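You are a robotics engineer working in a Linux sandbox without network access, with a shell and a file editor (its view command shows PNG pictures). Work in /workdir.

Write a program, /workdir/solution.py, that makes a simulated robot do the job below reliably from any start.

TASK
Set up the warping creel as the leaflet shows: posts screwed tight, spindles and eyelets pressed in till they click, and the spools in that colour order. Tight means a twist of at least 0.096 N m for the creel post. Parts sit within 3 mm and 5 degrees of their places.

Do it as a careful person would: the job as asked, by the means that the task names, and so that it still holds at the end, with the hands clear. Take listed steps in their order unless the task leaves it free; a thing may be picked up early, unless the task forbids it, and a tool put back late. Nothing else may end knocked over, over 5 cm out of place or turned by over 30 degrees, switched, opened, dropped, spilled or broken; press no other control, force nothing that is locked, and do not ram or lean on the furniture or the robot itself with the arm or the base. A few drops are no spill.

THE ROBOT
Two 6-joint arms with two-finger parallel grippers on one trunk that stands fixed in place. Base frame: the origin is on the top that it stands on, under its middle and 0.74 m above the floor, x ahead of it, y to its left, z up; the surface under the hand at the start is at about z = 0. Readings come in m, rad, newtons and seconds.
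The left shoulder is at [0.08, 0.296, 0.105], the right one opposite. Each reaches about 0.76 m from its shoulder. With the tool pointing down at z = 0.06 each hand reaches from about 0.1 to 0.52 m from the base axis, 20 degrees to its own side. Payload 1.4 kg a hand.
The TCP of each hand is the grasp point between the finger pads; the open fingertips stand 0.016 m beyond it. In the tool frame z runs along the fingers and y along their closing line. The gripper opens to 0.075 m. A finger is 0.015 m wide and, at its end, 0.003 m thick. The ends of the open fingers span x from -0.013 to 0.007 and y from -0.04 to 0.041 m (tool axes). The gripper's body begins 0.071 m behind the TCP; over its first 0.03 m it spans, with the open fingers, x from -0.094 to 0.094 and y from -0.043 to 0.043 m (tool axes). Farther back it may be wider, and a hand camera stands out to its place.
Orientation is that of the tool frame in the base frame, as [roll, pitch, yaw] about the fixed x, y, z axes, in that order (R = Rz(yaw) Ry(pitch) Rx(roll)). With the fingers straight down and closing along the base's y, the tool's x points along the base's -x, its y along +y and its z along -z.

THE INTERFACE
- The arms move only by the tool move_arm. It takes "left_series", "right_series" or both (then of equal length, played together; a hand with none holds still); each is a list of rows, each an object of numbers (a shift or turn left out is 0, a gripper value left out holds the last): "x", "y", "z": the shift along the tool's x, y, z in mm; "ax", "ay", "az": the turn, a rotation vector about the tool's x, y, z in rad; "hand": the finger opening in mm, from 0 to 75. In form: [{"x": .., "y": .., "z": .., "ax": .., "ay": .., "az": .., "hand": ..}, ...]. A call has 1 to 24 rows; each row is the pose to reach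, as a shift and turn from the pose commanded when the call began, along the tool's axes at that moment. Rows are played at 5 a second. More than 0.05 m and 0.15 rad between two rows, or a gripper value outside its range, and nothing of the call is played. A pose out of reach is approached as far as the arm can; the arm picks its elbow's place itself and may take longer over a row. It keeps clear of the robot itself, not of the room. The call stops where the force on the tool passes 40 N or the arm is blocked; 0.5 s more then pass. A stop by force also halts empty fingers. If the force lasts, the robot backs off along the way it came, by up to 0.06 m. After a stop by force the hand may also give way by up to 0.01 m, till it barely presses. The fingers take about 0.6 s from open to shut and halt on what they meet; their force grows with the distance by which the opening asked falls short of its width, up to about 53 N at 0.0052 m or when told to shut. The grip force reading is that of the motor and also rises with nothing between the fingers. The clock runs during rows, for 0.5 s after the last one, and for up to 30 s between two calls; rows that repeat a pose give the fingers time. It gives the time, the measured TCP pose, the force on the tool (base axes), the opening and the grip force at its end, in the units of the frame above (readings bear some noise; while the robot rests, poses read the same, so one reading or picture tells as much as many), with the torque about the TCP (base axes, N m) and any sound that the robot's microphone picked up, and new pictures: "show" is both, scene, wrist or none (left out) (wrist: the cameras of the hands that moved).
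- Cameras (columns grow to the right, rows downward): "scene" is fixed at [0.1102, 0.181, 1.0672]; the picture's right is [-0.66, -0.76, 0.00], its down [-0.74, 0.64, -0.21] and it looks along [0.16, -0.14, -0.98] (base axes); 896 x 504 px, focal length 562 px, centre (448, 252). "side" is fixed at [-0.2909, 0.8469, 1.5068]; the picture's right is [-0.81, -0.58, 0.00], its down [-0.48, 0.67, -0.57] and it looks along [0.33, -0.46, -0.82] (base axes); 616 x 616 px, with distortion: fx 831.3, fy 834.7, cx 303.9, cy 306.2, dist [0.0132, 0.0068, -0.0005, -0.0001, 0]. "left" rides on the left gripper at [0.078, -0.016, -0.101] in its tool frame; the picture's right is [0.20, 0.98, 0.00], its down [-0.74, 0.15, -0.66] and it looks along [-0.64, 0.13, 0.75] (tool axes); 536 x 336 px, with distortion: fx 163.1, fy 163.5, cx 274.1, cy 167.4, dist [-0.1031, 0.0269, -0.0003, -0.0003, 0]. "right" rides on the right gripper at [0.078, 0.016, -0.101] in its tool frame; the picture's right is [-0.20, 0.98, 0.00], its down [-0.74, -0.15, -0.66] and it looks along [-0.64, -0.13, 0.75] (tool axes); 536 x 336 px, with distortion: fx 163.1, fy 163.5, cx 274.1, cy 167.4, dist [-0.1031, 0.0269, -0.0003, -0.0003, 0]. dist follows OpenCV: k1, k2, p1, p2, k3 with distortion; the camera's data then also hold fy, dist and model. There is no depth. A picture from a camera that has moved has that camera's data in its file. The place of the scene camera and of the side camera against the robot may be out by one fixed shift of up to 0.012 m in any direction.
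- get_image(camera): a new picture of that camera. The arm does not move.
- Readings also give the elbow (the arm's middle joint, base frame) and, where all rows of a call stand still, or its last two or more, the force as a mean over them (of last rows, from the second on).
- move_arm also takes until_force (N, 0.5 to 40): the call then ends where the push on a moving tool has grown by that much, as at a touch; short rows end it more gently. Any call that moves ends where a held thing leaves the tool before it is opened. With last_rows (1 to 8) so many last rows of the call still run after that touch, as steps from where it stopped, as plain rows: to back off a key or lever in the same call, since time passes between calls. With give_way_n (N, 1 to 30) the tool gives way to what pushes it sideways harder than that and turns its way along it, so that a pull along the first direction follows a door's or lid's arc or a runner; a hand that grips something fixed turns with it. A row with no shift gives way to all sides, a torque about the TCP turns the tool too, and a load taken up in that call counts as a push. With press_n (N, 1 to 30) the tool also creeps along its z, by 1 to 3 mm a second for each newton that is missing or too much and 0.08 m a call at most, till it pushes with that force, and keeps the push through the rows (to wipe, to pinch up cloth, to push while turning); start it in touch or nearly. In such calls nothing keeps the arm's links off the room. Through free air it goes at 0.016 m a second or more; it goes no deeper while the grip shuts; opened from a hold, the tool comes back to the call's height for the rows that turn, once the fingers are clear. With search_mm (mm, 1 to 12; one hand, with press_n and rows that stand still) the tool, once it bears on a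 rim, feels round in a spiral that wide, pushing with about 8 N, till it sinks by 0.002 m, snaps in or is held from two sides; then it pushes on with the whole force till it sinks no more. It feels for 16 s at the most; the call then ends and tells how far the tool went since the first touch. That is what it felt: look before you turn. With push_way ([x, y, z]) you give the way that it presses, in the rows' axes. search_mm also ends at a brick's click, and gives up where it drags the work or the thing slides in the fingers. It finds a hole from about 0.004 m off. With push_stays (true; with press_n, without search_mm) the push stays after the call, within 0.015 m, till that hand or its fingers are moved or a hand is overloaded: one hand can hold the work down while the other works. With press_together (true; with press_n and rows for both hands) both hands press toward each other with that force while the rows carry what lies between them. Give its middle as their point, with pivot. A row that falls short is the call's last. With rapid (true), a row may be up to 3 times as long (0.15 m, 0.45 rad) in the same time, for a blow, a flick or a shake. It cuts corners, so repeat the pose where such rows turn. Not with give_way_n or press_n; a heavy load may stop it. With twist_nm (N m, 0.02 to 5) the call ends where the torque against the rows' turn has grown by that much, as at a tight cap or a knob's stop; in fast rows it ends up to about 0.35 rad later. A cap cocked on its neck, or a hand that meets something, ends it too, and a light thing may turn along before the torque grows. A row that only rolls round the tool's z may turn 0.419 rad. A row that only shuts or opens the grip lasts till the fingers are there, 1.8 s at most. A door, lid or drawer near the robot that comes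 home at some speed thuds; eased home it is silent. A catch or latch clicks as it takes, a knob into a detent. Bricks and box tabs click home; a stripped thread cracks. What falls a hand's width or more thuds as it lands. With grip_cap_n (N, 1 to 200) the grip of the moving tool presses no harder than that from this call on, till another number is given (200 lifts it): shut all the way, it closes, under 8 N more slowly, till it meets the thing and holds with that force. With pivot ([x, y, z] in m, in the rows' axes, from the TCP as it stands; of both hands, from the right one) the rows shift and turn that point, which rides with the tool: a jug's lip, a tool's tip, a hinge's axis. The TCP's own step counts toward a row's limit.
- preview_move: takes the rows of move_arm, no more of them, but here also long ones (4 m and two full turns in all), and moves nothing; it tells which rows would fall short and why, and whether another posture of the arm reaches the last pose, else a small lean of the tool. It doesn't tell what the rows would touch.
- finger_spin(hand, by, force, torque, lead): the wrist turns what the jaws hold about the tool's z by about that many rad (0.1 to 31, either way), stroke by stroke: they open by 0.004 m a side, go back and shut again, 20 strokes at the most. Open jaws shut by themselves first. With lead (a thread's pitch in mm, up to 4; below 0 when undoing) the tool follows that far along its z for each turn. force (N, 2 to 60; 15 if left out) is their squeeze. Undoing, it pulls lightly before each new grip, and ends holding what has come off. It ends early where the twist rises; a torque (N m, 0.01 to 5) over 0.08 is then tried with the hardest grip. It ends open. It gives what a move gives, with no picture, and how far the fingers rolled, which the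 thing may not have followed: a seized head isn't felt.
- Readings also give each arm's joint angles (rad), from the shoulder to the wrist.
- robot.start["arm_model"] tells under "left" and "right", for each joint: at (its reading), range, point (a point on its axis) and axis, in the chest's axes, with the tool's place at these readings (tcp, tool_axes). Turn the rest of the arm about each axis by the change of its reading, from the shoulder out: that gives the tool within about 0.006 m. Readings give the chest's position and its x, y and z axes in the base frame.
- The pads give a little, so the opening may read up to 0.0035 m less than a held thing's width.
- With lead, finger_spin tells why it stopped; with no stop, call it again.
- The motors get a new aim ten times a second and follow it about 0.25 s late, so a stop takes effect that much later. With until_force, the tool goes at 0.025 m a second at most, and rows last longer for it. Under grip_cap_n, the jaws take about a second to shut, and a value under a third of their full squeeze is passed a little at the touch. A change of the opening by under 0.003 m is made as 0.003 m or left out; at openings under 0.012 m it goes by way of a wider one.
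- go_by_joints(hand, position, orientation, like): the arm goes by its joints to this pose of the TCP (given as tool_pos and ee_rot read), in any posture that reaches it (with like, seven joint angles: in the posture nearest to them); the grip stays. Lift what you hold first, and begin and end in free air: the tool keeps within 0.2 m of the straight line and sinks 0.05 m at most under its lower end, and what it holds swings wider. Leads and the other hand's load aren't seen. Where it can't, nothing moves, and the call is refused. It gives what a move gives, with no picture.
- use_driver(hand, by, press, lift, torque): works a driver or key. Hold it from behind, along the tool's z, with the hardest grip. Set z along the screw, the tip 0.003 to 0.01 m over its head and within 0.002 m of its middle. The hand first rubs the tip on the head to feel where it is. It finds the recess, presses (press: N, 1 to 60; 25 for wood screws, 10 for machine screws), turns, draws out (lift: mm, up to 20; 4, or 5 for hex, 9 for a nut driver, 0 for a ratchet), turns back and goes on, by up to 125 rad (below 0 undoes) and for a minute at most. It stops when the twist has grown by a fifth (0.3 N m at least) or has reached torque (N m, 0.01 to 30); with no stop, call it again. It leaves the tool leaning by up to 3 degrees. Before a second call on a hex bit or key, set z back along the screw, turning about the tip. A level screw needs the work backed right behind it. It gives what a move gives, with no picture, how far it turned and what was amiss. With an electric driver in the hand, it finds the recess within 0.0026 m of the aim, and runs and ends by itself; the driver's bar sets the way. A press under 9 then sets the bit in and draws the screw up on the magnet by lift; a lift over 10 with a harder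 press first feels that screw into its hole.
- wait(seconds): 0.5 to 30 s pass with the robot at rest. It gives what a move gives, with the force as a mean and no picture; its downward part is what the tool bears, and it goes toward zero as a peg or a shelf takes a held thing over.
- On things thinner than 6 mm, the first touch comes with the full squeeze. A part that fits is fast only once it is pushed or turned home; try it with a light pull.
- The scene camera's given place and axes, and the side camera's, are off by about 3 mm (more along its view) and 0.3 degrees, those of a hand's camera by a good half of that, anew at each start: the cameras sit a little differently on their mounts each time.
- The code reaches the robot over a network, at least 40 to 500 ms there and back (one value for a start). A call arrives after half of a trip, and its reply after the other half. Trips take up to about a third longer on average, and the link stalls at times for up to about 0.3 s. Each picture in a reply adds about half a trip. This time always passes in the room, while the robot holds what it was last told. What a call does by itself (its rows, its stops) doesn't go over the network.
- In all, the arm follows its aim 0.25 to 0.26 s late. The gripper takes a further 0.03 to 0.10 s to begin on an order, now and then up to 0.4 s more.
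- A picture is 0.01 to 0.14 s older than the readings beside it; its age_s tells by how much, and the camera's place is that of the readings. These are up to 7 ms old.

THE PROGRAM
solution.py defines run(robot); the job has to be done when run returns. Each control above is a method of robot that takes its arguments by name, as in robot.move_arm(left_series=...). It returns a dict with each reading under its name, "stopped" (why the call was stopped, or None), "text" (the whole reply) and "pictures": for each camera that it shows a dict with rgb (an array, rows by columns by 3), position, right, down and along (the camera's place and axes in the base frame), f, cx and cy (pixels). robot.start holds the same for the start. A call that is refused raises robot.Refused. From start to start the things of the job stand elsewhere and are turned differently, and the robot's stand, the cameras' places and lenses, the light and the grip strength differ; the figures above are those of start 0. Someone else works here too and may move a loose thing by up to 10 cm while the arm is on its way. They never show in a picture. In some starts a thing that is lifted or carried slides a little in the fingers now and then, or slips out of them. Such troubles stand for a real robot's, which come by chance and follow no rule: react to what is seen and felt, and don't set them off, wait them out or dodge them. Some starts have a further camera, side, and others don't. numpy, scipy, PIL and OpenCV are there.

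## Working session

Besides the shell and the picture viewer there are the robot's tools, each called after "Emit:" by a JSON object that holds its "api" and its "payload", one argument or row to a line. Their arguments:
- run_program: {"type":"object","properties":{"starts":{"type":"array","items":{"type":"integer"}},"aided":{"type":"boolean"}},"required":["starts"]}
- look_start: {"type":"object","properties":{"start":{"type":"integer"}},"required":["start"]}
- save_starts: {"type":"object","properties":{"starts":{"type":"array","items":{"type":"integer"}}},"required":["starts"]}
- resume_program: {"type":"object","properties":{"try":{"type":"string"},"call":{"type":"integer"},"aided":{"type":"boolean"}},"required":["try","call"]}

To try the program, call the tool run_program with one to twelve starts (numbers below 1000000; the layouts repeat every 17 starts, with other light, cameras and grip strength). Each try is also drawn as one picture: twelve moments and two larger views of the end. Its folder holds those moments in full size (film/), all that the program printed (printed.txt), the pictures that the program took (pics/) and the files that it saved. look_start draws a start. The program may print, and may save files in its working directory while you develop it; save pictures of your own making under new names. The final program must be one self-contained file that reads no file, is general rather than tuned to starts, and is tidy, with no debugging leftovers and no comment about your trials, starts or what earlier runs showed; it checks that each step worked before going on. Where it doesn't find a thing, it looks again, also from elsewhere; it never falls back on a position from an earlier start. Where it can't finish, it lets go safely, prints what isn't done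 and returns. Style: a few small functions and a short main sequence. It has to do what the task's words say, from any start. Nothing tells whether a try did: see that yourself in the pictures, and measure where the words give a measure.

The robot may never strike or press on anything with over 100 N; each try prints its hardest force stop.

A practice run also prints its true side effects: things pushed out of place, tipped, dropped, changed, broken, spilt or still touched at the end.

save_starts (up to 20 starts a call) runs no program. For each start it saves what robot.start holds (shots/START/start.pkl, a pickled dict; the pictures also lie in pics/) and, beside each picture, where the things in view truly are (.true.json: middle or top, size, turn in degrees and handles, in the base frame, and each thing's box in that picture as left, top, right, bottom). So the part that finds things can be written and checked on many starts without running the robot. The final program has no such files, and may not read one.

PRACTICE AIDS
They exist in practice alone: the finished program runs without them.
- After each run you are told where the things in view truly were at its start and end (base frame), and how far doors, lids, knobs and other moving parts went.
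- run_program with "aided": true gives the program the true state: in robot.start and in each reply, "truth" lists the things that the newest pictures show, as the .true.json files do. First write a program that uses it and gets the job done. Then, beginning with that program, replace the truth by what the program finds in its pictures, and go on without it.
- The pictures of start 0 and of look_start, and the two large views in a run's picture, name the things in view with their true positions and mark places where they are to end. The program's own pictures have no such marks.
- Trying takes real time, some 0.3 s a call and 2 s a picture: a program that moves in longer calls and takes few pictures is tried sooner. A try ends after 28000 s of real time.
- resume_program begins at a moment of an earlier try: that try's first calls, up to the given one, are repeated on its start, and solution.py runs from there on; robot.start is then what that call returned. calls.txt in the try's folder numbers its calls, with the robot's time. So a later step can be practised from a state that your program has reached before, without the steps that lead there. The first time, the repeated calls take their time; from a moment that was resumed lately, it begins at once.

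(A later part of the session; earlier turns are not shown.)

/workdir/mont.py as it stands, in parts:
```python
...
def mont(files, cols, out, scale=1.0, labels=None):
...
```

```bash
cd /workdir
cmp solution.py built_043.py && echo same; head -40 solution.py
```

```text
same
"""Sets up the warping creel as its leaflet shows.

The program keeps a model of the things and of both arms and fits it to the edges in every picture. It reads the
colour order from the leaflet and then fills the creel's seats one after the other: it fetches the part, guides it in
under the other hand's camera, and screws it till it is tight or presses it till it clicks. A step that doesn't work
out raises Snag; the hands are then emptied, the things are looked for again and the step is tried anew.
"""
import itertools
from collections import namedtuple
from functools import cached_property

import cv2
import numpy as np
from scipy.sparse.csgraph import dijkstra
from scipy.spatial.transform import Rotation

# ---------------------------------------------------------------- geometry and kinematics

X, Y, Z = np.eye(3)
MM, DEG = 0.001, np.pi / 180
inv, norm = np.linalg.inv, np.linalg.norm


class Snag(Exception):
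    """A step didn't work out."""


def need(condition, complaint):
    if not condition:
        raise Snag(complaint)


def unit(v):
    return v / np.maximum(norm(v, axis=-1, keepdims=True), 1e-12)


def pose(shift=(0, 0, 0), turn=(0, 0, 0)):
    """4x4 pose(s) from shift(s) and rotation vector(s)."""
    shift, turn = np.broadcast_arrays(np.asarray(shift, float), np.asarray(turn, float))
    out = np.zeros(shift.shape[:-1] + (4, 4))
```

Emit:
{"api": "run_program", "payload": {
  "starts": [3,120,124,125,126,127,128,129,130,131,132,134]
}}

```text
start 3: the simulator could not run this start; take another

start 120: the program ran to its end; ended at 2205 s after 994 calls; force stops 0; side effects: none; picture: runs/044_start120/film.png
truly, at the start (base frame, m): warp spool middle [0.343, -0.179, 0.044], turned 102.0 degrees; warp spool middle [0.293, -0.036, 0.044], turned 129.0 degrees; warp spool middle [0.418, 0.044, 0.036], turned -88.0 degrees; warp spool middle [0.267, -0.155, 0.044], turned -90.0 degrees; guide rail middle [0.307, 0.576, 0.018], turned 0.0 degrees; creel spindle middle [0.401, 0.505, 0.019], turned -44.0 degrees; creel spindle middle [0.095, 0.441, 0.011], turned 98.0 degrees; creel spindle middle [0.308, 0.641, 0.016], turned 54.0 degrees; creel spindle middle [0.43, 0.35, 0.011], turned -58.0 degrees; creel post middle [0.352, 0.44, 0.104], turned -90.0 degrees; creel post middle [0.352, 0.51, 0.104], turned -90.0 degrees; guide eyelet middle [0.215, -0.042, 0.018], turned 70.0 degrees; guide eyelet middle [0.182, -0.087, 0.025], turned -90.0 degrees; guide eyelet middle [0.218, -0.082, 0.018], turned -156.0 degrees; guide eyelet middle [0.177, -0.011, 0.02], turned -34.0 degrees; towel middle [0.411, -0.362, 0.02],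 its own corners [[0.465, -0.448, 0.001], [0.46, -0.35, 0.001], [0.372, -0.295, 0.001], [0.344, -0.366, 0.001]], 17% lying open
truly, at the end (base frame, m): warp spool middle [0.289, 0.299, 0.075], turned -175.0 degrees; warp spool middle [0.289, 0.232, 0.075], turned 75.0 degrees; warp spool middle [0.289, 0.166, 0.075], turned 171.0 degrees; warp spool middle [0.289, 0.099, 0.075], turned -94.0 degrees; guide rail middle [0.29, 0.2, 0.193], turned 90.0 degrees; creel spindle middle [0.289, 0.101, 0.072], turned -179.0 degrees; creel spindle middle [0.289, 0.299, 0.072], turned -124.0 degrees; creel spindle middle [0.289, 0.233, 0.072], turned -170.0 degrees; creel spindle middle [0.289, 0.167, 0.072], turned 69.0 degrees; creel post middle [0.289, 0.058, 0.109], turned -77.0 degrees; creel post middle [0.289, 0.342, 0.109], turned -141.0 degrees; guide eyelet middle [0.29, 0.167, 0.202], turned -146.0 degrees; guide eyelet middle [0.29, 0.233, 0.202], turned -134.0 degrees; guide eyelet middle [0.29, 0.299, 0.202], turned 165.0 degrees; guide eyelet middle [0.29, 0.101, 0.202], turned 66.0 degrees; spindle board middle [0.307, 0.51, 0.014], turned -90.0 degrees
The creel is set up.

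start 124: the program ran to its end; ended at 2289 s after 1033 calls; force stops 0; side effects: none; picture: runs/044_start124/film.png
truly, at the start (base frame, m): warp spool middle [0.389, -0.055, 0.044], turned 18.0 degrees; warp spool middle [0.454, 0.14, 0.036], turned -70.0 degrees; warp spool middle [0.442, 0.043, 0.044], turned 124.0 degrees; warp spool middle [0.299, -0.077, 0.044], turned 76.0 degrees; guide rail middle [0.357, 0.676, 0.018], turned 0.0 degrees; creel spindle middle [0.185, 0.636, 0.017], turned 113.0 degrees; creel spindle middle [0.458, 0.589, 0.019], turned -37.0 degrees; creel spindle middle [0.28, 0.732, 0.017], turned 123.0 degrees; creel spindle middle [0.234, 0.483, 0.011], turned -59.0 degrees; creel post middle [0.402, 0.54, 0.104], turned -90.0 degrees; creel post middle [0.402, 0.61, 0.104], turned -90.0 degrees; guide eyelet middle [0.229, 0.11, 0.01], turned -166.0 degrees; guide eyelet middle [0.272, 0.117, 0.01], turned 159.0 degrees; guide eyelet middle [0.289, 0.037, 0.018], turned 79.0 degrees; guide eyelet middle [0.328, -0.012, 0.018], turned 76.0 degrees; creel base middle [0.337, 0.3, 0.017], turned -90.0 degrees
truly, at the end (base frame, m): warp spool middle [0.337, 0.398, 0.075], turned -144.0 degrees; warp spool middle [0.338, 0.334, 0.075], turned -27.0 degrees; warp spool middle [0.338, 0.266, 0.075], turned 26.0 degrees; warp spool middle [0.338, 0.2, 0.075], turned 0.0 degrees; guide rail middle [0.338, 0.299, 0.193], turned -90.0 degrees; creel spindle middle [0.338, 0.2, 0.072], turned 66.0 degrees; creel spindle middle [0.338, 0.266, 0.072], turned -151.0 degrees; creel spindle middle [0.337, 0.398, 0.072], turned -42.0 degrees; creel spindle middle [0.337, 0.332, 0.072], turned -178.0 degrees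; creel post middle [0.337, 0.441, 0.109], turned -89.0 degrees; creel post middle [0.338, 0.157, 0.109], turned -168.0 degrees; guide eyelet middle [0.338, 0.332, 0.202], turned 180.0 degrees; guide eyelet middle [0.337, 0.398, 0.202], turned -171.0 degrees; guide eyelet middle [0.338, 0.266, 0.202], turned 148.0 degrees; guide eyelet middle [0.338, 0.2, 0.202], turned 146.0 degrees; creel base middle [0.337, 0.299, 0.017], turned -90.0 degrees
The creel is set up.

start 125: the program ran to its end; ended at 2576 s after 1063 calls; force stops 0; side effects: none; picture: runs/044_start125/film.png
truly, at the start (base frame, m): warp spool middle [0.401, 0.001, 0.044], turned -87.0 degrees; warp spool middle [0.464, 0.229, 0.036], turned 173.0 degrees; warp spool middle [0.313, 0.113, 0.044], turned -124.0 degrees; warp spool middle [0.324, 0.015, 0.044], turned -70.0 degrees; guide rail middle [0.357, 0.726, 0.018], turned 0.0 degrees; creel spindle middle [0.209, 0.531, 0.011], turned -105.0 degrees; creel spindle middle [0.466, 0.611, 0.019], turned 132.0 degrees; creel spindle middle [0.436, 0.54, 0.017], turned -59.0 degrees; creel spindle middle [0.179, 0.662, 0.016], turned 150.0 degrees; creel post middle [0.402, 0.59, 0.104], turned -90.0 degrees; creel post middle [0.402, 0.66, 0.104], turned -90.0 degrees; guide eyelet middle [0.208, 0.147, 0.022], turned 148.0 degrees; guide eyelet middle [0.326, -0.043, 0.018], turned -42.0 degrees; guide eyelet middle [0.221, -0.031, 0.025], turned -57.0 degrees; guide eyelet middle [0.254, 0.035, 0.018], turned 154.0 degrees; creel base middle [0.337, 0.35, 0.017], turned -90.0 degrees
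truly, at the end (base frame, m): warp spool middle [0.339, 0.448, 0.075], turned 127.0 degrees; warp spool middle [0.339, 0.384, 0.075], turned 156.0 degrees; warp spool middle [0.34, 0.317, 0.075], turned -108.0 degrees; warp spool middle [0.34, 0.252, 0.075], turned -115.0 degrees; guide rail middle [0.339, 0.349, 0.193], turned 90.0 degrees; creel spindle middle [0.339, 0.449, 0.072], turned -78.0 degrees; creel spindle middle [0.34, 0.317, 0.072], turned 105.0 degrees; creel spindle middle [0.339, 0.383, 0.072], turned -97.0 degrees; creel spindle middle [0.34, 0.251, 0.072], turned 44.0 degrees; creel post middle [0.339, 0.492, 0.109], turned -109.0 degrees; creel post middle [0.34, 0.208, 0.109], turned -129.0 degrees; guide eyelet middle [0.34, 0.25, 0.202], turned -101.0 degrees; guide eyelet middle [0.338, 0.448, 0.202], turned 147.0 degrees; guide eyelet middle [0.339, 0.382, 0.202], turned 130.0 degrees; guide eyelet middle [0.339, 0.316, 0.202], turned -146.0 degrees; creel base middle [0.339, 0.35, 0.017], turned -90.0 degrees
The creel is set up.

start 126: the program ran to its end; ended at 2356 s after 1108 calls; force stops 0; side effects: none; picture: runs/044_start126/film.png
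truly, at the start (base frame, m): warp spool middle [0.373, -0.139, 0.044], turned 20.0 degrees; warp spool middle [0.317, -0.061, 0.044], turned -101.0 degrees; warp spool middle [0.395, -0.032, 0.044], turned -116.0 degrees; warp spool middle [0.267, -0.155, 0.044], turned -90.0 degrees; guide rail middle [0.307, 0.576, 0.018], turned 0.0 degrees; creel spindle middle [0.4, 0.53, 0.019], turned 144.0 degrees; creel spindle middle [0.271, 0.375, 0.011], turned -88.0 degrees; creel spindle middle [0.394, 0.445, 0.021], turned 128.0 degrees; creel spindle middle [0.328, 0.636, 0.016], turned 77.0 degrees; creel post middle [0.352, 0.44, 0.104], turned -90.0 degrees; creel post middle [0.352, 0.51, 0.104], turned -90.0 degrees; guide eyelet middle [0.22, -0.141, 0.018], turned -42.0 degrees; guide eyelet middle [0.245, -0.05, 0.018], turned 8.0 degrees; guide eyelet middle [0.238, -0.208, 0.018], turned 105.0 degrees; guide eyelet middle [0.343, -0.2, 0.017], turned 74.0 degrees; towel middle [0.411, -0.362, 0.02], its own corners [[0.465, -0.448, 0.001], [0.46, -0.35, 0.001], [0.372, -0.295, 0.001], [0.344, -0.366, 0.001]], 17% lying open
truly, at the end (base frame, m): warp spool middle [0.29, 0.3, 0.075], turned 146.0 degrees; warp spool middle [0.29, 0.234, 0.075], turned -121.0 degrees; warp spool middle [0.292, 0.167, 0.075], turned -163.0 degrees; warp spool middle [0.291, 0.101, 0.075], turned -150.0 degrees; guide rail middle [0.291, 0.201, 0.193], turned 90.0 degrees; creel spindle middle [0.291, 0.167, 0.072], turned -160.0 degrees; creel spindle middle [0.291, 0.233, 0.072], turned -68.0 degrees; creel spindle middle [0.291, 0.101, 0.072], turned 146.0 degrees; creel spindle middle [0.291, 0.299, 0.072], turned -158.0 degrees; creel post middle [0.291, 0.342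, 0.109], turned -89.0 degrees; creel post middle [0.291, 0.058, 0.109], turned 163.0 degrees; guide eyelet middle [0.291, 0.168, 0.202], turned -137.0 degrees; guide eyelet middle [0.291, 0.3, 0.202], turned -118.0 degrees; guide eyelet middle [0.291, 0.102, 0.202], turned -166.0 degrees; guide eyelet middle [0.291, 0.234, 0.202], turned -163.0 degrees; spindle board middle [0.307, 0.51, 0.014], turned -90.0 degrees
The creel is set up.

start 127: the program ran to its end; ended at 1863 s after 902 calls; force stops 0; side effects: none; picture: runs/044_start127/film.png
truly, at the start (base frame, m): warp spool middle [0.42, -0.308, 0.044], turned -177.0 degrees; warp spool middle [0.317, -0.215, 0.044], turned -90.0 degrees; warp spool middle [0.412, -0.215, 0.044], turned -90.0 degrees; warp spool middle [0.346, -0.291, 0.044], turned 156.0 degrees; guide rail middle [0.357, 0.426, 0.018], turned 0.0 degrees; creel spindle middle [0.178, 0.269, 0.017], turned -139.0 degrees; creel spindle middle [0.426, 0.489, 0.016], turned 63.0 degrees; creel spindle middle [0.329, 0.23, 0.011], turned -81.0 degrees; creel spindle middle [0.312, 0.36, 0.067], turned -90.0 degrees; creel post middle [0.402, 0.29, 0.104], turned -90.0 degrees; creel post middle [0.402, 0.36, 0.104], turned -90.0 degrees; guide eyelet middle [0.31, -0.362, 0.018], turned 147.0 degrees; guide eyelet middle [0.269, -0.223, 0.018], turned -95.0 degrees; guide eyelet middle [0.289, -0.283, 0.017], turned -13.0 degrees; guide eyelet middle [0.3, -0.168, 0.017], turned -10.0 degrees; spool board middle [0.337, -0.26, 0.013], turned -90.0 degrees
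truly, at the end (base frame, m): warp spool middle [0.34, 0.149, 0.075], turned -117.0 degrees; warp spool middle [0.339, 0.084, 0.075], turned -134.0 degrees; warp spool middle [0.337, 0.016, 0.075], turned -18.0 degrees; warp spool middle [0.336, -0.049, 0.075], turned 128.0 degrees; guide rail middle [0.339, 0.05, 0.193], turned -91.0 degrees; creel spindle middle [0.336, -0.049, 0.072], turned -178.0 degrees; creel spindle middle [0.339, 0.083, 0.072], turned 66.0 degrees; creel spindle middle [0.338, 0.017, 0.072], turned 55.0 degrees; creel spindle middle [0.341, 0.149, 0.072], turned 29.0 degrees; creel post middle [0.342, 0.191, 0.109], turned -118.0 degrees; creel post middle [0.335, -0.092, 0.109], turned -164.0 degrees; guide eyelet middle [0.336, -0.049, 0.202], turned -104.0 degrees; guide eyelet middle [0.341, 0.149, 0.202], turned -177.0 degrees; guide eyelet middle [0.338, 0.017, 0.202], turned -100.0 degrees; guide eyelet middle [0.34, 0.083, 0.202], turned 168.0 degrees; spindle board middle [0.357, 0.36, 0.014], turned -90.0 degrees
The creel is set up.

start 128: the program ran to its end; ended at 1810 s after 839 calls; force stops 0; side effects: none; picture: runs/044_start128/film.png
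truly, at the start (base frame, m): warp spool middle [0.44, -0.236, 0.044], turned 49.0 degrees; warp spool middle [0.334, -0.202, 0.044], turned -90.0 degrees; warp spool middle [0.454, -0.074, 0.036], turned 141.0 degrees; warp spool middle [0.317, -0.338, 0.044], turned 44.0 degrees; guide rail middle [0.357, 0.426, 0.018], turned 0.0 degrees; creel spindle middle [0.396, 0.234, 0.016], turned -105.0 degrees; creel spindle middle [0.226, 0.222, 0.018], turned -62.0 degrees; creel spindle middle [0.322, 0.534, 0.011], turned -123.0 degrees; creel spindle middle [0.309, 0.229, 0.011], turned -98.0 degrees; creel post middle [0.402, 0.29, 0.104], turned -90.0 degrees; creel post middle [0.402, 0.36, 0.104], turned -90.0 degrees; guide eyelet middle [0.385, -0.302, 0.018], turned -31.0 degrees; guide eyelet middle [0.267, -0.18, 0.018], turned 86.0 degrees; guide eyelet middle [0.275, -0.278, 0.018], turned 122.0 degrees; guide eyelet middle [0.226, -0.325, 0.025], turned -91.0 degrees; spindle board middle [0.357, 0.36, 0.014], turned -90.0 degrees
truly, at the end (base frame, m): warp spool middle [0.337, 0.149, 0.075], turned 106.0 degrees; warp spool middle [0.336, 0.083, 0.075], turned -71.0 degrees; warp spool middle [0.334, 0.017, 0.075], turned 158.0 degrees; warp spool middle [0.333, -0.05, 0.075], turned 91.0 degrees; guide rail middle [0.336, 0.05, 0.193], turned -92.0 degrees; creel spindle middle [0.333, -0.049, 0.072], turned 145.0 degrees; creel spindle middle [0.335, 0.017, 0.072], turned 146.0 degrees; creel spindle middle [0.338, 0.149, 0.072], turned -88.0 degrees; creel spindle middle [0.337, 0.083, 0.072], turned 159.0 degrees; creel post middle [0.339, 0.192, 0.109], turned -121.0 degrees; creel post middle [0.332, -0.092, 0.109], turned 162.0 degrees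; guide eyelet middle [0.333, -0.049, 0.202], turned 158.0 degrees; guide eyelet middle [0.338, 0.149, 0.202], turned 175.0 degrees; guide eyelet middle [0.335, 0.017, 0.202], turned -69.0 degrees; guide eyelet middle [0.337, 0.083, 0.202], turned 45.0 degrees; spindle board middle [0.357, 0.36, 0.014], turned -90.0 degrees
The creel is set up.

start 129: the program ran to its end; ended at 2223 s after 1041 calls; force stops 0; side effects: none; picture: runs/044_start129/film.png
truly, at the start (base frame, m): warp spool middle [0.287, -0.081, 0.044], turned 3.0 degrees; warp spool middle [0.217, 0.035, 0.044], turned -90.0 degrees; warp spool middle [0.31, 0.064, 0.044], turned 31.0 degrees; warp spool middle [0.206, -0.054, 0.044], turned -168.0 degrees; guide rail middle [0.257, 0.676, 0.018], turned 0.0 degrees; creel spindle middle [0.202, 0.827, 0.011], turned -151.0 degrees; creel spindle middle [0.216, 0.725, 0.016], turned 32.0 degrees; creel spindle middle [0.119, 0.475, 0.015], turned -33.0 degrees; creel spindle middle [0.365, 0.49, 0.017], turned -49.0 degrees; creel post middle [0.302, 0.54, 0.104], turned -90.0 degrees; creel post middle [0.302, 0.61, 0.104], turned -90.0 degrees; guide eyelet middle [0.177, 0.089, 0.019], turned -120.0 degrees; guide eyelet middle [0.168, 0.041, 0.017], turned -31.0 degrees; guide eyelet middle [0.312, 0.003, 0.018], turned -26.0 degrees; guide eyelet middle [0.144, -0.109, 0.02], turned 85.0 degrees; towel middle [0.361, -0.262, 0.02], its own corners [[0.415, -0.348, 0.001], [0.41, -0.25, 0.001], [0.322, -0.195, 0.001], [0.294, -0.266, 0.001]], 17% lying open
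truly, at the end (base frame, m): warp spool middle [0.238, 0.401, 0.075], turned 41.0 degrees; warp spool middle [0.238, 0.335, 0.075], turned -60.0 degrees; warp spool middle [0.238, 0.269, 0.075], turned 54.0 degrees; warp spool middle [0.236, 0.201, 0.075], turned 178.0 degrees; guide rail middle [0.238, 0.3, 0.193], turned -91.0 degrees; creel spindle middle [0.236, 0.202, 0.072], turned -47.0 degrees; creel spindle middle [0.237, 0.268, 0.072], turned -151.0 degrees; creel spindle middle [0.239, 0.4, 0.072], turned 149.0 degrees; creel post middle [0.239, 0.443, 0.109], turned -126.0 degrees; creel post middle [0.236, 0.159, 0.109], turned -171.0 degrees; guide eyelet middle [0.237, 0.201, 0.202], turned -5.0 degrees; guide eyelet middle [0.238, 0.333, 0.202], turned -98.0 degrees; guide eyelet middle [0.239, 0.399, 0.202], turned -107.0 degrees; guide eyelet middle [0.237, 0.267, 0.202], turned -59.0 degrees; creel base middle [0.237, 0.301, 0.017], turned -91.0 degrees; spindle board middle [0.257, 0.61, 0.014], turned -90.0 degrees
The creel is set up.

start 130: the program ran to its end; ended at 1881 s after 890 calls; force stops 0; side effects: none; picture: runs/044_start130/film.png
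truly, at the start (base frame, m): warp spool middle [0.392, -0.24, 0.044], turned -73.0 degrees; warp spool middle [0.354, -0.119, 0.044], turned -149.0 degrees; warp spool middle [0.469, 0.013, 0.036], turned 168.0 degrees; warp spool middle [0.442, -0.146, 0.044], turned 20.0 degrees; guide rail middle [0.357, 0.526, 0.018], turned 0.0 degrees; creel spindle middle [0.221, 0.345, 0.017], turned -36.0 degrees; creel spindle middle [0.199, 0.425, 0.021], turned -79.0 degrees; creel spindle middle [0.461, 0.332, 0.016], turned -4.0 degrees; creel spindle middle [0.382, 0.586, 0.016], turned 78.0 degrees; creel post middle [0.402, 0.39, 0.104], turned -90.0 degrees; creel post middle [0.402, 0.46, 0.104], turned -90.0 degrees; guide eyelet middle [0.28, -0.123, 0.017], turned 144.0 degrees; guide eyelet middle [0.295, -0.028, 0.009], turned 92.0 degrees; guide eyelet middle [0.271, -0.187, 0.018], turned 92.0 degrees; guide eyelet middle [0.239, -0.034, 0.01], turned 178.0 degrees; towel middle [0.461, -0.412, 0.02], its own corners [[0.515, -0.498, 0.001], [0.51, -0.4, 0.001], [0.422, -0.345, 0.001], [0.394, -0.416, 0.001]], 17% lying open
truly, at the end (base frame, m): warp spool middle [0.338, 0.248, 0.075], turned 27.0 degrees; warp spool middle [0.339, 0.181, 0.075], turned -149.0 degrees; warp spool middle [0.34, 0.115, 0.075], turned 151.0 degrees; warp spool middle [0.34, 0.05, 0.075], turned -16.0 degrees; guide rail middle [0.34, 0.15, 0.193], turned -90.0 degrees; creel spindle middle [0.339, 0.248, 0.072], turned -125.0 degrees; creel spindle middle [0.339, 0.05, 0.072], turned 133.0 degrees; creel spindle middle [0.339, 0.116, 0.072], turned -10.0 degrees; creel spindle middle [0.339, 0.182, 0.072], turned -163.0 degrees; creel post middle [0.339, 0.291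, 0.109], turned -150.0 degrees; creel post middle [0.339, 0.007, 0.109], turned 164.0 degrees; guide eyelet middle [0.34, 0.249, 0.202], turned -171.0 degrees; guide eyelet middle [0.34, 0.051, 0.202], turned 79.0 degrees; guide eyelet middle [0.34, 0.183, 0.202], turned 124.0 degrees; guide eyelet middle [0.34, 0.117, 0.202], turned 144.0 degrees; spindle board middle [0.358, 0.461, 0.014], turned -90.0 degrees
The creel is set up.

start 131: the program ran to its end; ended at 2275 s after 972 calls; force stops 0; side effects: none; picture: runs/044_start131/film.png
truly, at the start (base frame, m): warp spool middle [0.36, 0.043, 0.044], turned -149.0 degrees; warp spool middle [0.413, 0.192, 0.036], turned 159.0 degrees; warp spool middle [0.355, 0.119, 0.044], turned 72.0 degrees; warp spool middle [0.28, -0.028, 0.044], turned -2.0 degrees; guide rail middle [0.307, 0.726, 0.018], turned 0.0 degrees; creel spindle middle [0.196, 0.822, 0.011], turned -66.0 degrees; creel spindle middle [0.362, 0.781, 0.015], turned 171.0 degrees; creel spindle middle [0.285, 0.786, 0.017], turned 81.0 degrees; creel spindle middle [0.12, 0.639, 0.016], turned 136.0 degrees; creel post middle [0.352, 0.59, 0.104], turned -90.0 degrees; creel post middle [0.352, 0.66, 0.104], turned -90.0 degrees; guide eyelet middle [0.407, -0.032, 0.017], turned 56.0 degrees; guide eyelet middle [0.17, 0.145, 0.022], turned -126.0 degrees; guide eyelet middle [0.182, 0.017, 0.025], turned -90.0 degrees; guide eyelet middle [0.265, 0.031, 0.018], turned 139.0 degrees; towel middle [0.411, -0.212, 0.02], its own corners [[0.465, -0.298, 0.001], [0.46, -0.2, 0.001], [0.372, -0.145, 0.001], [0.344, -0.216, 0.001]], 17% lying open
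truly, at the end (base frame, m): warp spool middle [0.287, 0.447, 0.075], turned -94.0 degrees; warp spool middle [0.288, 0.383, 0.075], turned -179.0 degrees; warp spool middle [0.289, 0.317, 0.075], turned -138.0 degrees; warp spool middle [0.289, 0.25, 0.075], turned -41.0 degrees; guide rail middle [0.289, 0.349, 0.193], turned 91.0 degrees; creel spindle middle [0.288, 0.448, 0.072], turned 114.0 degrees; creel spindle middle [0.289, 0.316, 0.072], turned -136.0 degrees; creel spindle middle [0.288, 0.382, 0.072], turned 166.0 degrees; creel spindle middle [0.29, 0.25, 0.072], turned 168.0 degrees; creel post middle [0.287, 0.491, 0.109], turned -150.0 degrees; creel post middle [0.29, 0.207, 0.109], turned -131.0 degrees; guide eyelet middle [0.289, 0.382, 0.202], turned 106.0 degrees; guide eyelet middle [0.288, 0.448, 0.202], turned -90.0 degrees; guide eyelet middle [0.29, 0.25, 0.202], turned 60.0 degrees; guide eyelet middle [0.29, 0.316, 0.202], turned -144.0 degrees; creel base middle [0.289, 0.349, 0.017], turned -89.0 degrees
The creel is set up.

start 132: the program ran to its end; ended at 2122 s after 926 calls; force stops 0; side effects: none; picture: runs/044_start132/film.png
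truly, at the start (base frame, m): warp spool middle [0.362, -0.205, 0.044], turned -90.0 degrees; warp spool middle [0.279, -0.129, 0.044], turned 2.0 degrees; warp spool middle [0.359, -0.079, 0.044], turned 109.0 degrees; warp spool middle [0.267, -0.205, 0.044], turned -90.0 degrees; guide rail middle [0.307, 0.526, 0.018], turned 0.0 degrees; creel spindle middle [0.415, 0.451, 0.019], turned -50.0 degrees; creel spindle middle [0.373, 0.324, 0.011], turned -108.0 degrees; creel spindle middle [0.268, 0.33, 0.011], turned -104.0 degrees; creel spindle middle [0.262, 0.46, 0.067], turned -90.0 degrees; creel post middle [0.352, 0.39, 0.104], turned -90.0 degrees; creel post middle [0.352, 0.46, 0.104], turned -90.0 degrees; guide eyelet middle [0.184, -0.038, 0.009], turned -132.0 degrees; guide eyelet middle [0.247, -0.241, 0.017], turned 49.0 degrees; guide eyelet middle [0.208, -0.015, 0.009], turned -16.0 degrees; guide eyelet middle [0.339, -0.253, 0.017], turned 88.0 degrees; spindle board middle [0.307, 0.46, 0.014], turned -90.0 degrees
truly, at the end (base frame, m): warp spool middle [0.288, 0.239, 0.075], turned -59.0 degrees; warp spool middle [0.292, 0.173, 0.075], turned 77.0 degrees; warp spool middle [0.295, 0.105, 0.075], turned 36.0 degrees; warp spool middle [0.299, 0.039, 0.075], turned -141.0 degrees; guide rail middle [0.294, 0.14, 0.193], turned -87.0 degrees; creel spindle middle [0.299, 0.04, 0.072], turned -178.0 degrees; creel spindle middle [0.292, 0.172, 0.072], turned -6.0 degrees; creel spindle middle [0.296, 0.106, 0.072], turned 149.0 degrees; creel spindle middle [0.288, 0.238, 0.072], turned 92.0 degrees; creel post middle [0.286, 0.281, 0.109], turned -162.0 degrees; creel post middle [0.302, -0.002, 0.109], turned -134.0 degrees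; guide eyelet middle [0.292, 0.173, 0.202], turned 132.0 degrees; guide eyelet middle [0.3, 0.041, 0.202], turned -180.0 degrees; guide eyelet middle [0.288, 0.239, 0.202], turned 33.0 degrees; guide eyelet middle [0.296, 0.107, 0.202], turned -45.0 degrees; spindle board middle [0.307, 0.46, 0.014], turned -90.0 degrees
The creel is set up.

start 134: the program ran to its end; ended at 2391 s after 1171 calls; force stops 0; side effects: none; picture: runs/044_start134/film.png
truly, at the start (base frame, m): warp spool middle [0.361, 0.02, 0.044], turned 56.0 degrees; warp spool middle [0.279, 0.095, 0.044], turned -85.0 degrees; warp spool middle [0.401, 0.119, 0.044], turned -41.0 degrees; warp spool middle [0.287, 0.005, 0.044], turned -85.0 degrees; guide rail middle [0.307, 0.726, 0.018], turned 0.0 degrees; creel spindle middle [0.417, 0.635, 0.019], turned -60.0 degrees; creel spindle middle [0.228, 0.784, 0.016], turned 75.0 degrees; creel spindle middle [0.096, 0.584, 0.011], turned -18.0 degrees; creel spindle middle [0.387, 0.782, 0.018], turned 153.0 degrees; creel post middle [0.352, 0.59, 0.104], turned -90.0 degrees; creel post middle [0.352, 0.66, 0.104], turned -90.0 degrees; guide eyelet middle [0.217, 0.141, 0.018], turned -79.0 degrees; guide eyelet middle [0.196, 0.066, 0.025], turned -85.0 degrees; guide eyelet middle [0.23, 0.085, 0.017], turned 48.0 degrees; guide eyelet middle [0.24, -0.026, 0.017], turned 5.0 degrees; towel middle [0.411, -0.212, 0.02], its own corners [[0.465, -0.298, 0.001], [0.46, -0.2, 0.001], [0.372, -0.145, 0.001], [0.344, -0.216, 0.001]], 17% lying open
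truly, at the end (base frame, m): warp spool middle [0.288, 0.45, 0.075], turned 111.0 degrees; warp spool middle [0.288, 0.384, 0.075], turned -10.0 degrees; warp spool middle [0.288, 0.317, 0.075], turned 34.0 degrees; warp spool middle [0.289, 0.252, 0.075], turned -98.0 degrees; guide rail middle [0.288, 0.35, 0.193], turned 90.0 degrees; creel spindle middle [0.288, 0.317, 0.072], turned 46.0 degrees; creel spindle middle [0.288, 0.383, 0.072], turned 131.0 degrees; creel spindle middle [0.288, 0.449, 0.072], turned -66.0 degrees; creel spindle middle [0.288, 0.251, 0.072], turned -176.0 degrees; creel post middle [0.288, 0.492, 0.109], turned -113.0 degrees; creel post middle [0.288, 0.208, 0.109], turned -95.0 degrees; guide eyelet middle [0.288, 0.383, 0.202], turned -147.0 degrees; guide eyelet middle [0.288, 0.251, 0.202], turned -140.0 degrees; guide eyelet middle [0.288, 0.449, 0.202], turned -108.0 degrees; guide eyelet middle [0.288, 0.317, 0.202], turned 132.0 degrees; creel base middle [0.288, 0.35, 0.017], turned -90.0 degrees
The creel is set up.
```

```bash
cd /workdir && cmp solution.py built_043.py && echo same; ls runs | grep '^044'; ls runs/044_start129; ls runs/044_start129/film; tail -30 runs/044_start129/printed.txt; cat mont.py
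```

```text
same
044_start120
044_start124
044_start125
044_start126
044_start127
044_start128
044_start129
044_start130
044_start131
044_start132
044_start134
calls.txt
film
film.png
pics
printed.txt
solution.py
00_0s.png
01_78s.png
02_143s.png
03_231s.png
04_369s.png
05_567s.png
06_784s.png
07_1026s.png
08_1269s.png
09_1567s.png
10_1845s.png
11_2223s.png
The creel is set up.
import sys, cv2, numpy as np
def mont(files, cols, out, scale=1.0, labels=None):
    ims=[cv2.imread(f) if isinstance(f,str) else f for f in files]
    ims=[cv2.resize(i,None,fx=scale,fy=scale,interpolation=cv2.INTER_AREA if scale<1 else cv2.INTER_CUBIC) for i in ims]
    h=max(i.shape[0] for i in ims); w=max(i.shape[1] for i in ims)
    rows=(len(ims)+cols-1)//cols
    M=np.zeros((rows*h,cols*w,3),np.uint8)
    for k,i in enumerate(ims):
        r,c=divmod(k,cols); M[r*h:r*h+i.shape[0],c*w:c*w+i.shape[1]]=i
        lab=labels[k] if labels else (files[k][-30:] if isinstance(files[k],str) else str(k))
        cv2.putText(M,lab,(c*w+4,r*h+14),cv2.FONT_HERSHEY_SIMPLEX,0.45,(0,255,255),1)
    cv2.imwrite(out,M)
if __name__=='__main__':
    mont(sys.argv[4:],int(sys.argv[2]),sys.argv[1],float(sys.argv[3]))
```

```bash
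cd /workdir && python -c "
import glob,mont
ds=sorted(glob.glob('runs/044_start*'))
fs=[sorted(glob.glob(d+'/film/*.png'))[-1] for d in ds]
mont.mont(fs[:6],2,'v/m1.png',labels=[d[-3:] for d in ds[:6]])
mont.mont(fs[6:],2,'v/m2.png',labels=[d[-3:] for d in ds[6:]])
import cv2; print(cv2.imread('v/m1.png').shape)
"; ls runs/044_start129/pics | tail -12
```

```text
(1200, 1280, 3)
979_left.json
979_left.png
984_left.json
984_left.png
986_left.json
986_left.png
993_left.json
993_left.png
996_right.json
996_right.png
998_right.json
998_right.png
```

View /workdir/runs/044_start129/film.png

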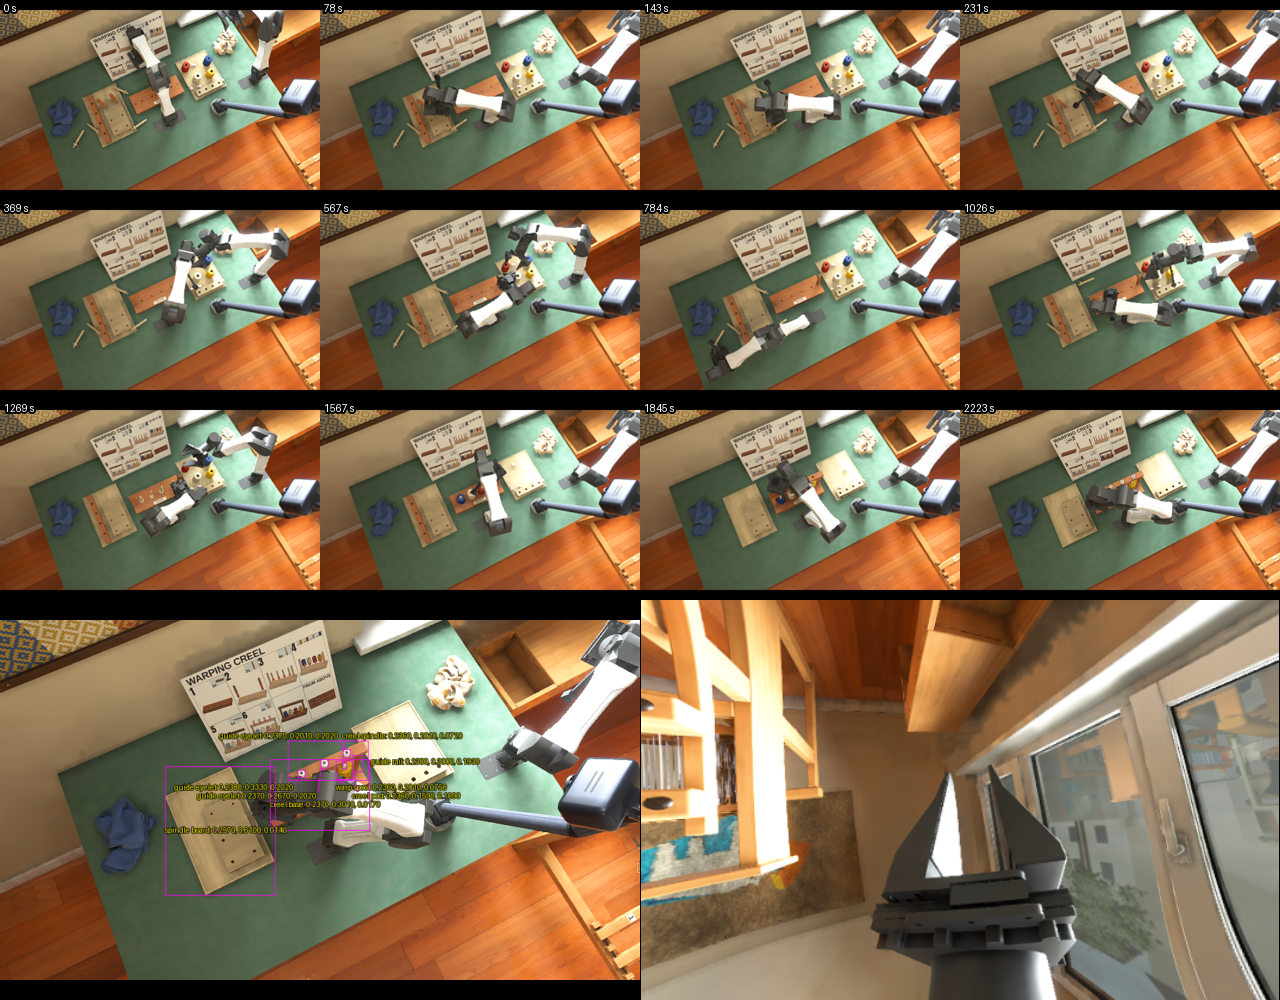

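View /workdir/v/m1.png

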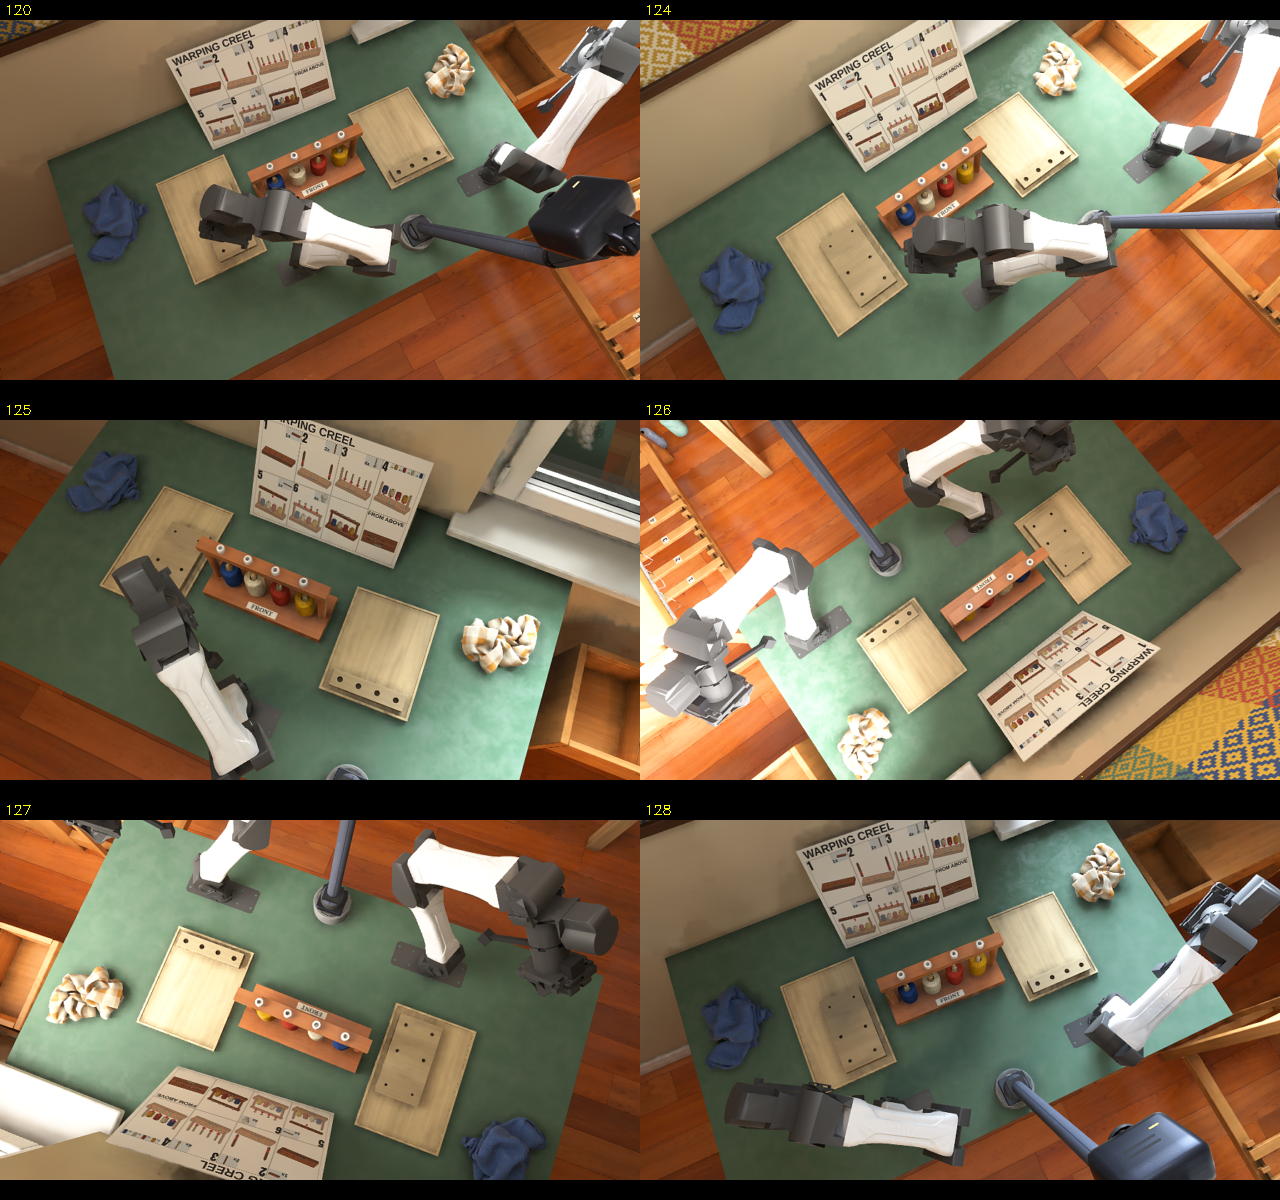

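View /workdir/v/m2.png

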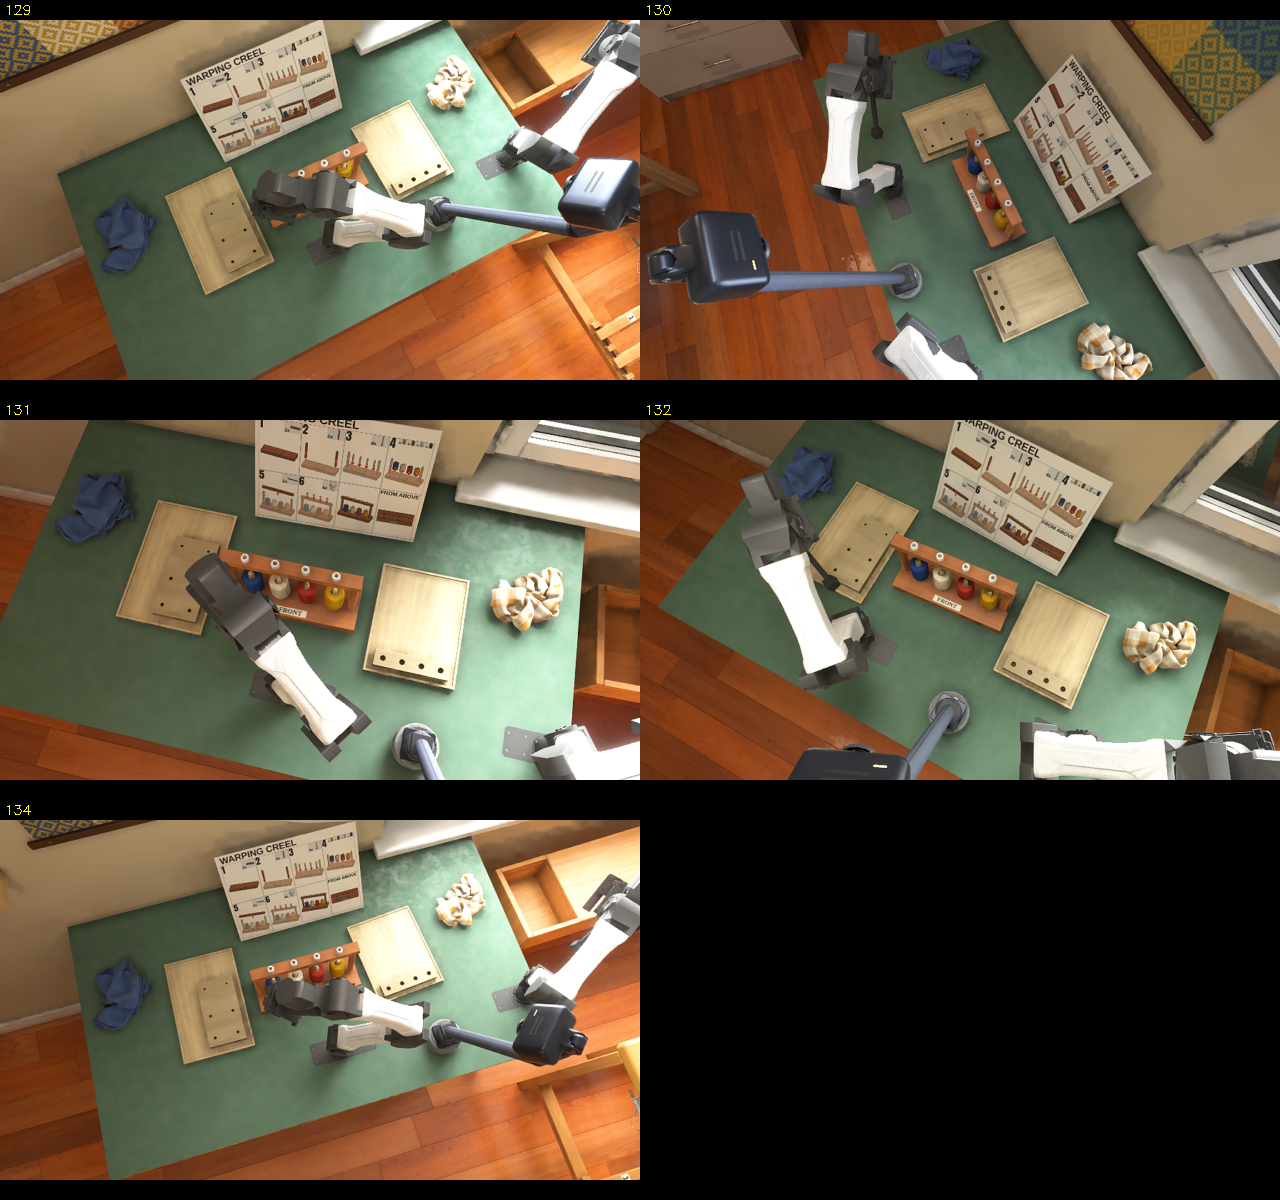

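```bash
cd /workdir && python -c "
import glob,mont,os
fs=sorted(glob.glob('runs/044_start129/pics/*.png'),key=lambda f:int(os.path.basename(f).split('_')[0]))
print([os.path.basename(f) for f in fs if 'scene' in f or 'side' in f])
print([os.path.basename(f) for f in fs[-12:]])
mont.mont(fs[-9:],3,'v/m3.png',labels=[os.path.basename(f) for f in fs[-9:]])
"; grep -ci click runs/044_start129/calls.txt; tail -5 runs/044_start129/calls.txt | cut -c1-250
```

```text
['000_scene.png', '000_side.png', '006_scene.png', '863_scene.png']
['1056_left.png', '1059_right.png', '1061_right.png', '1067_left.png', '1071_left.png', '1076_left.png', '1077_right.png', '1088_left.png', '1090_right.png', '1095_left.png', '1097_left.png', '1104_left.png']
0
1037 2214.0 s move_arm
1038 2215.4 s move_arm
1039 2217.0 s move_arm
1040 2217.1 s get_image
1041 2222.5 s move_arm
```

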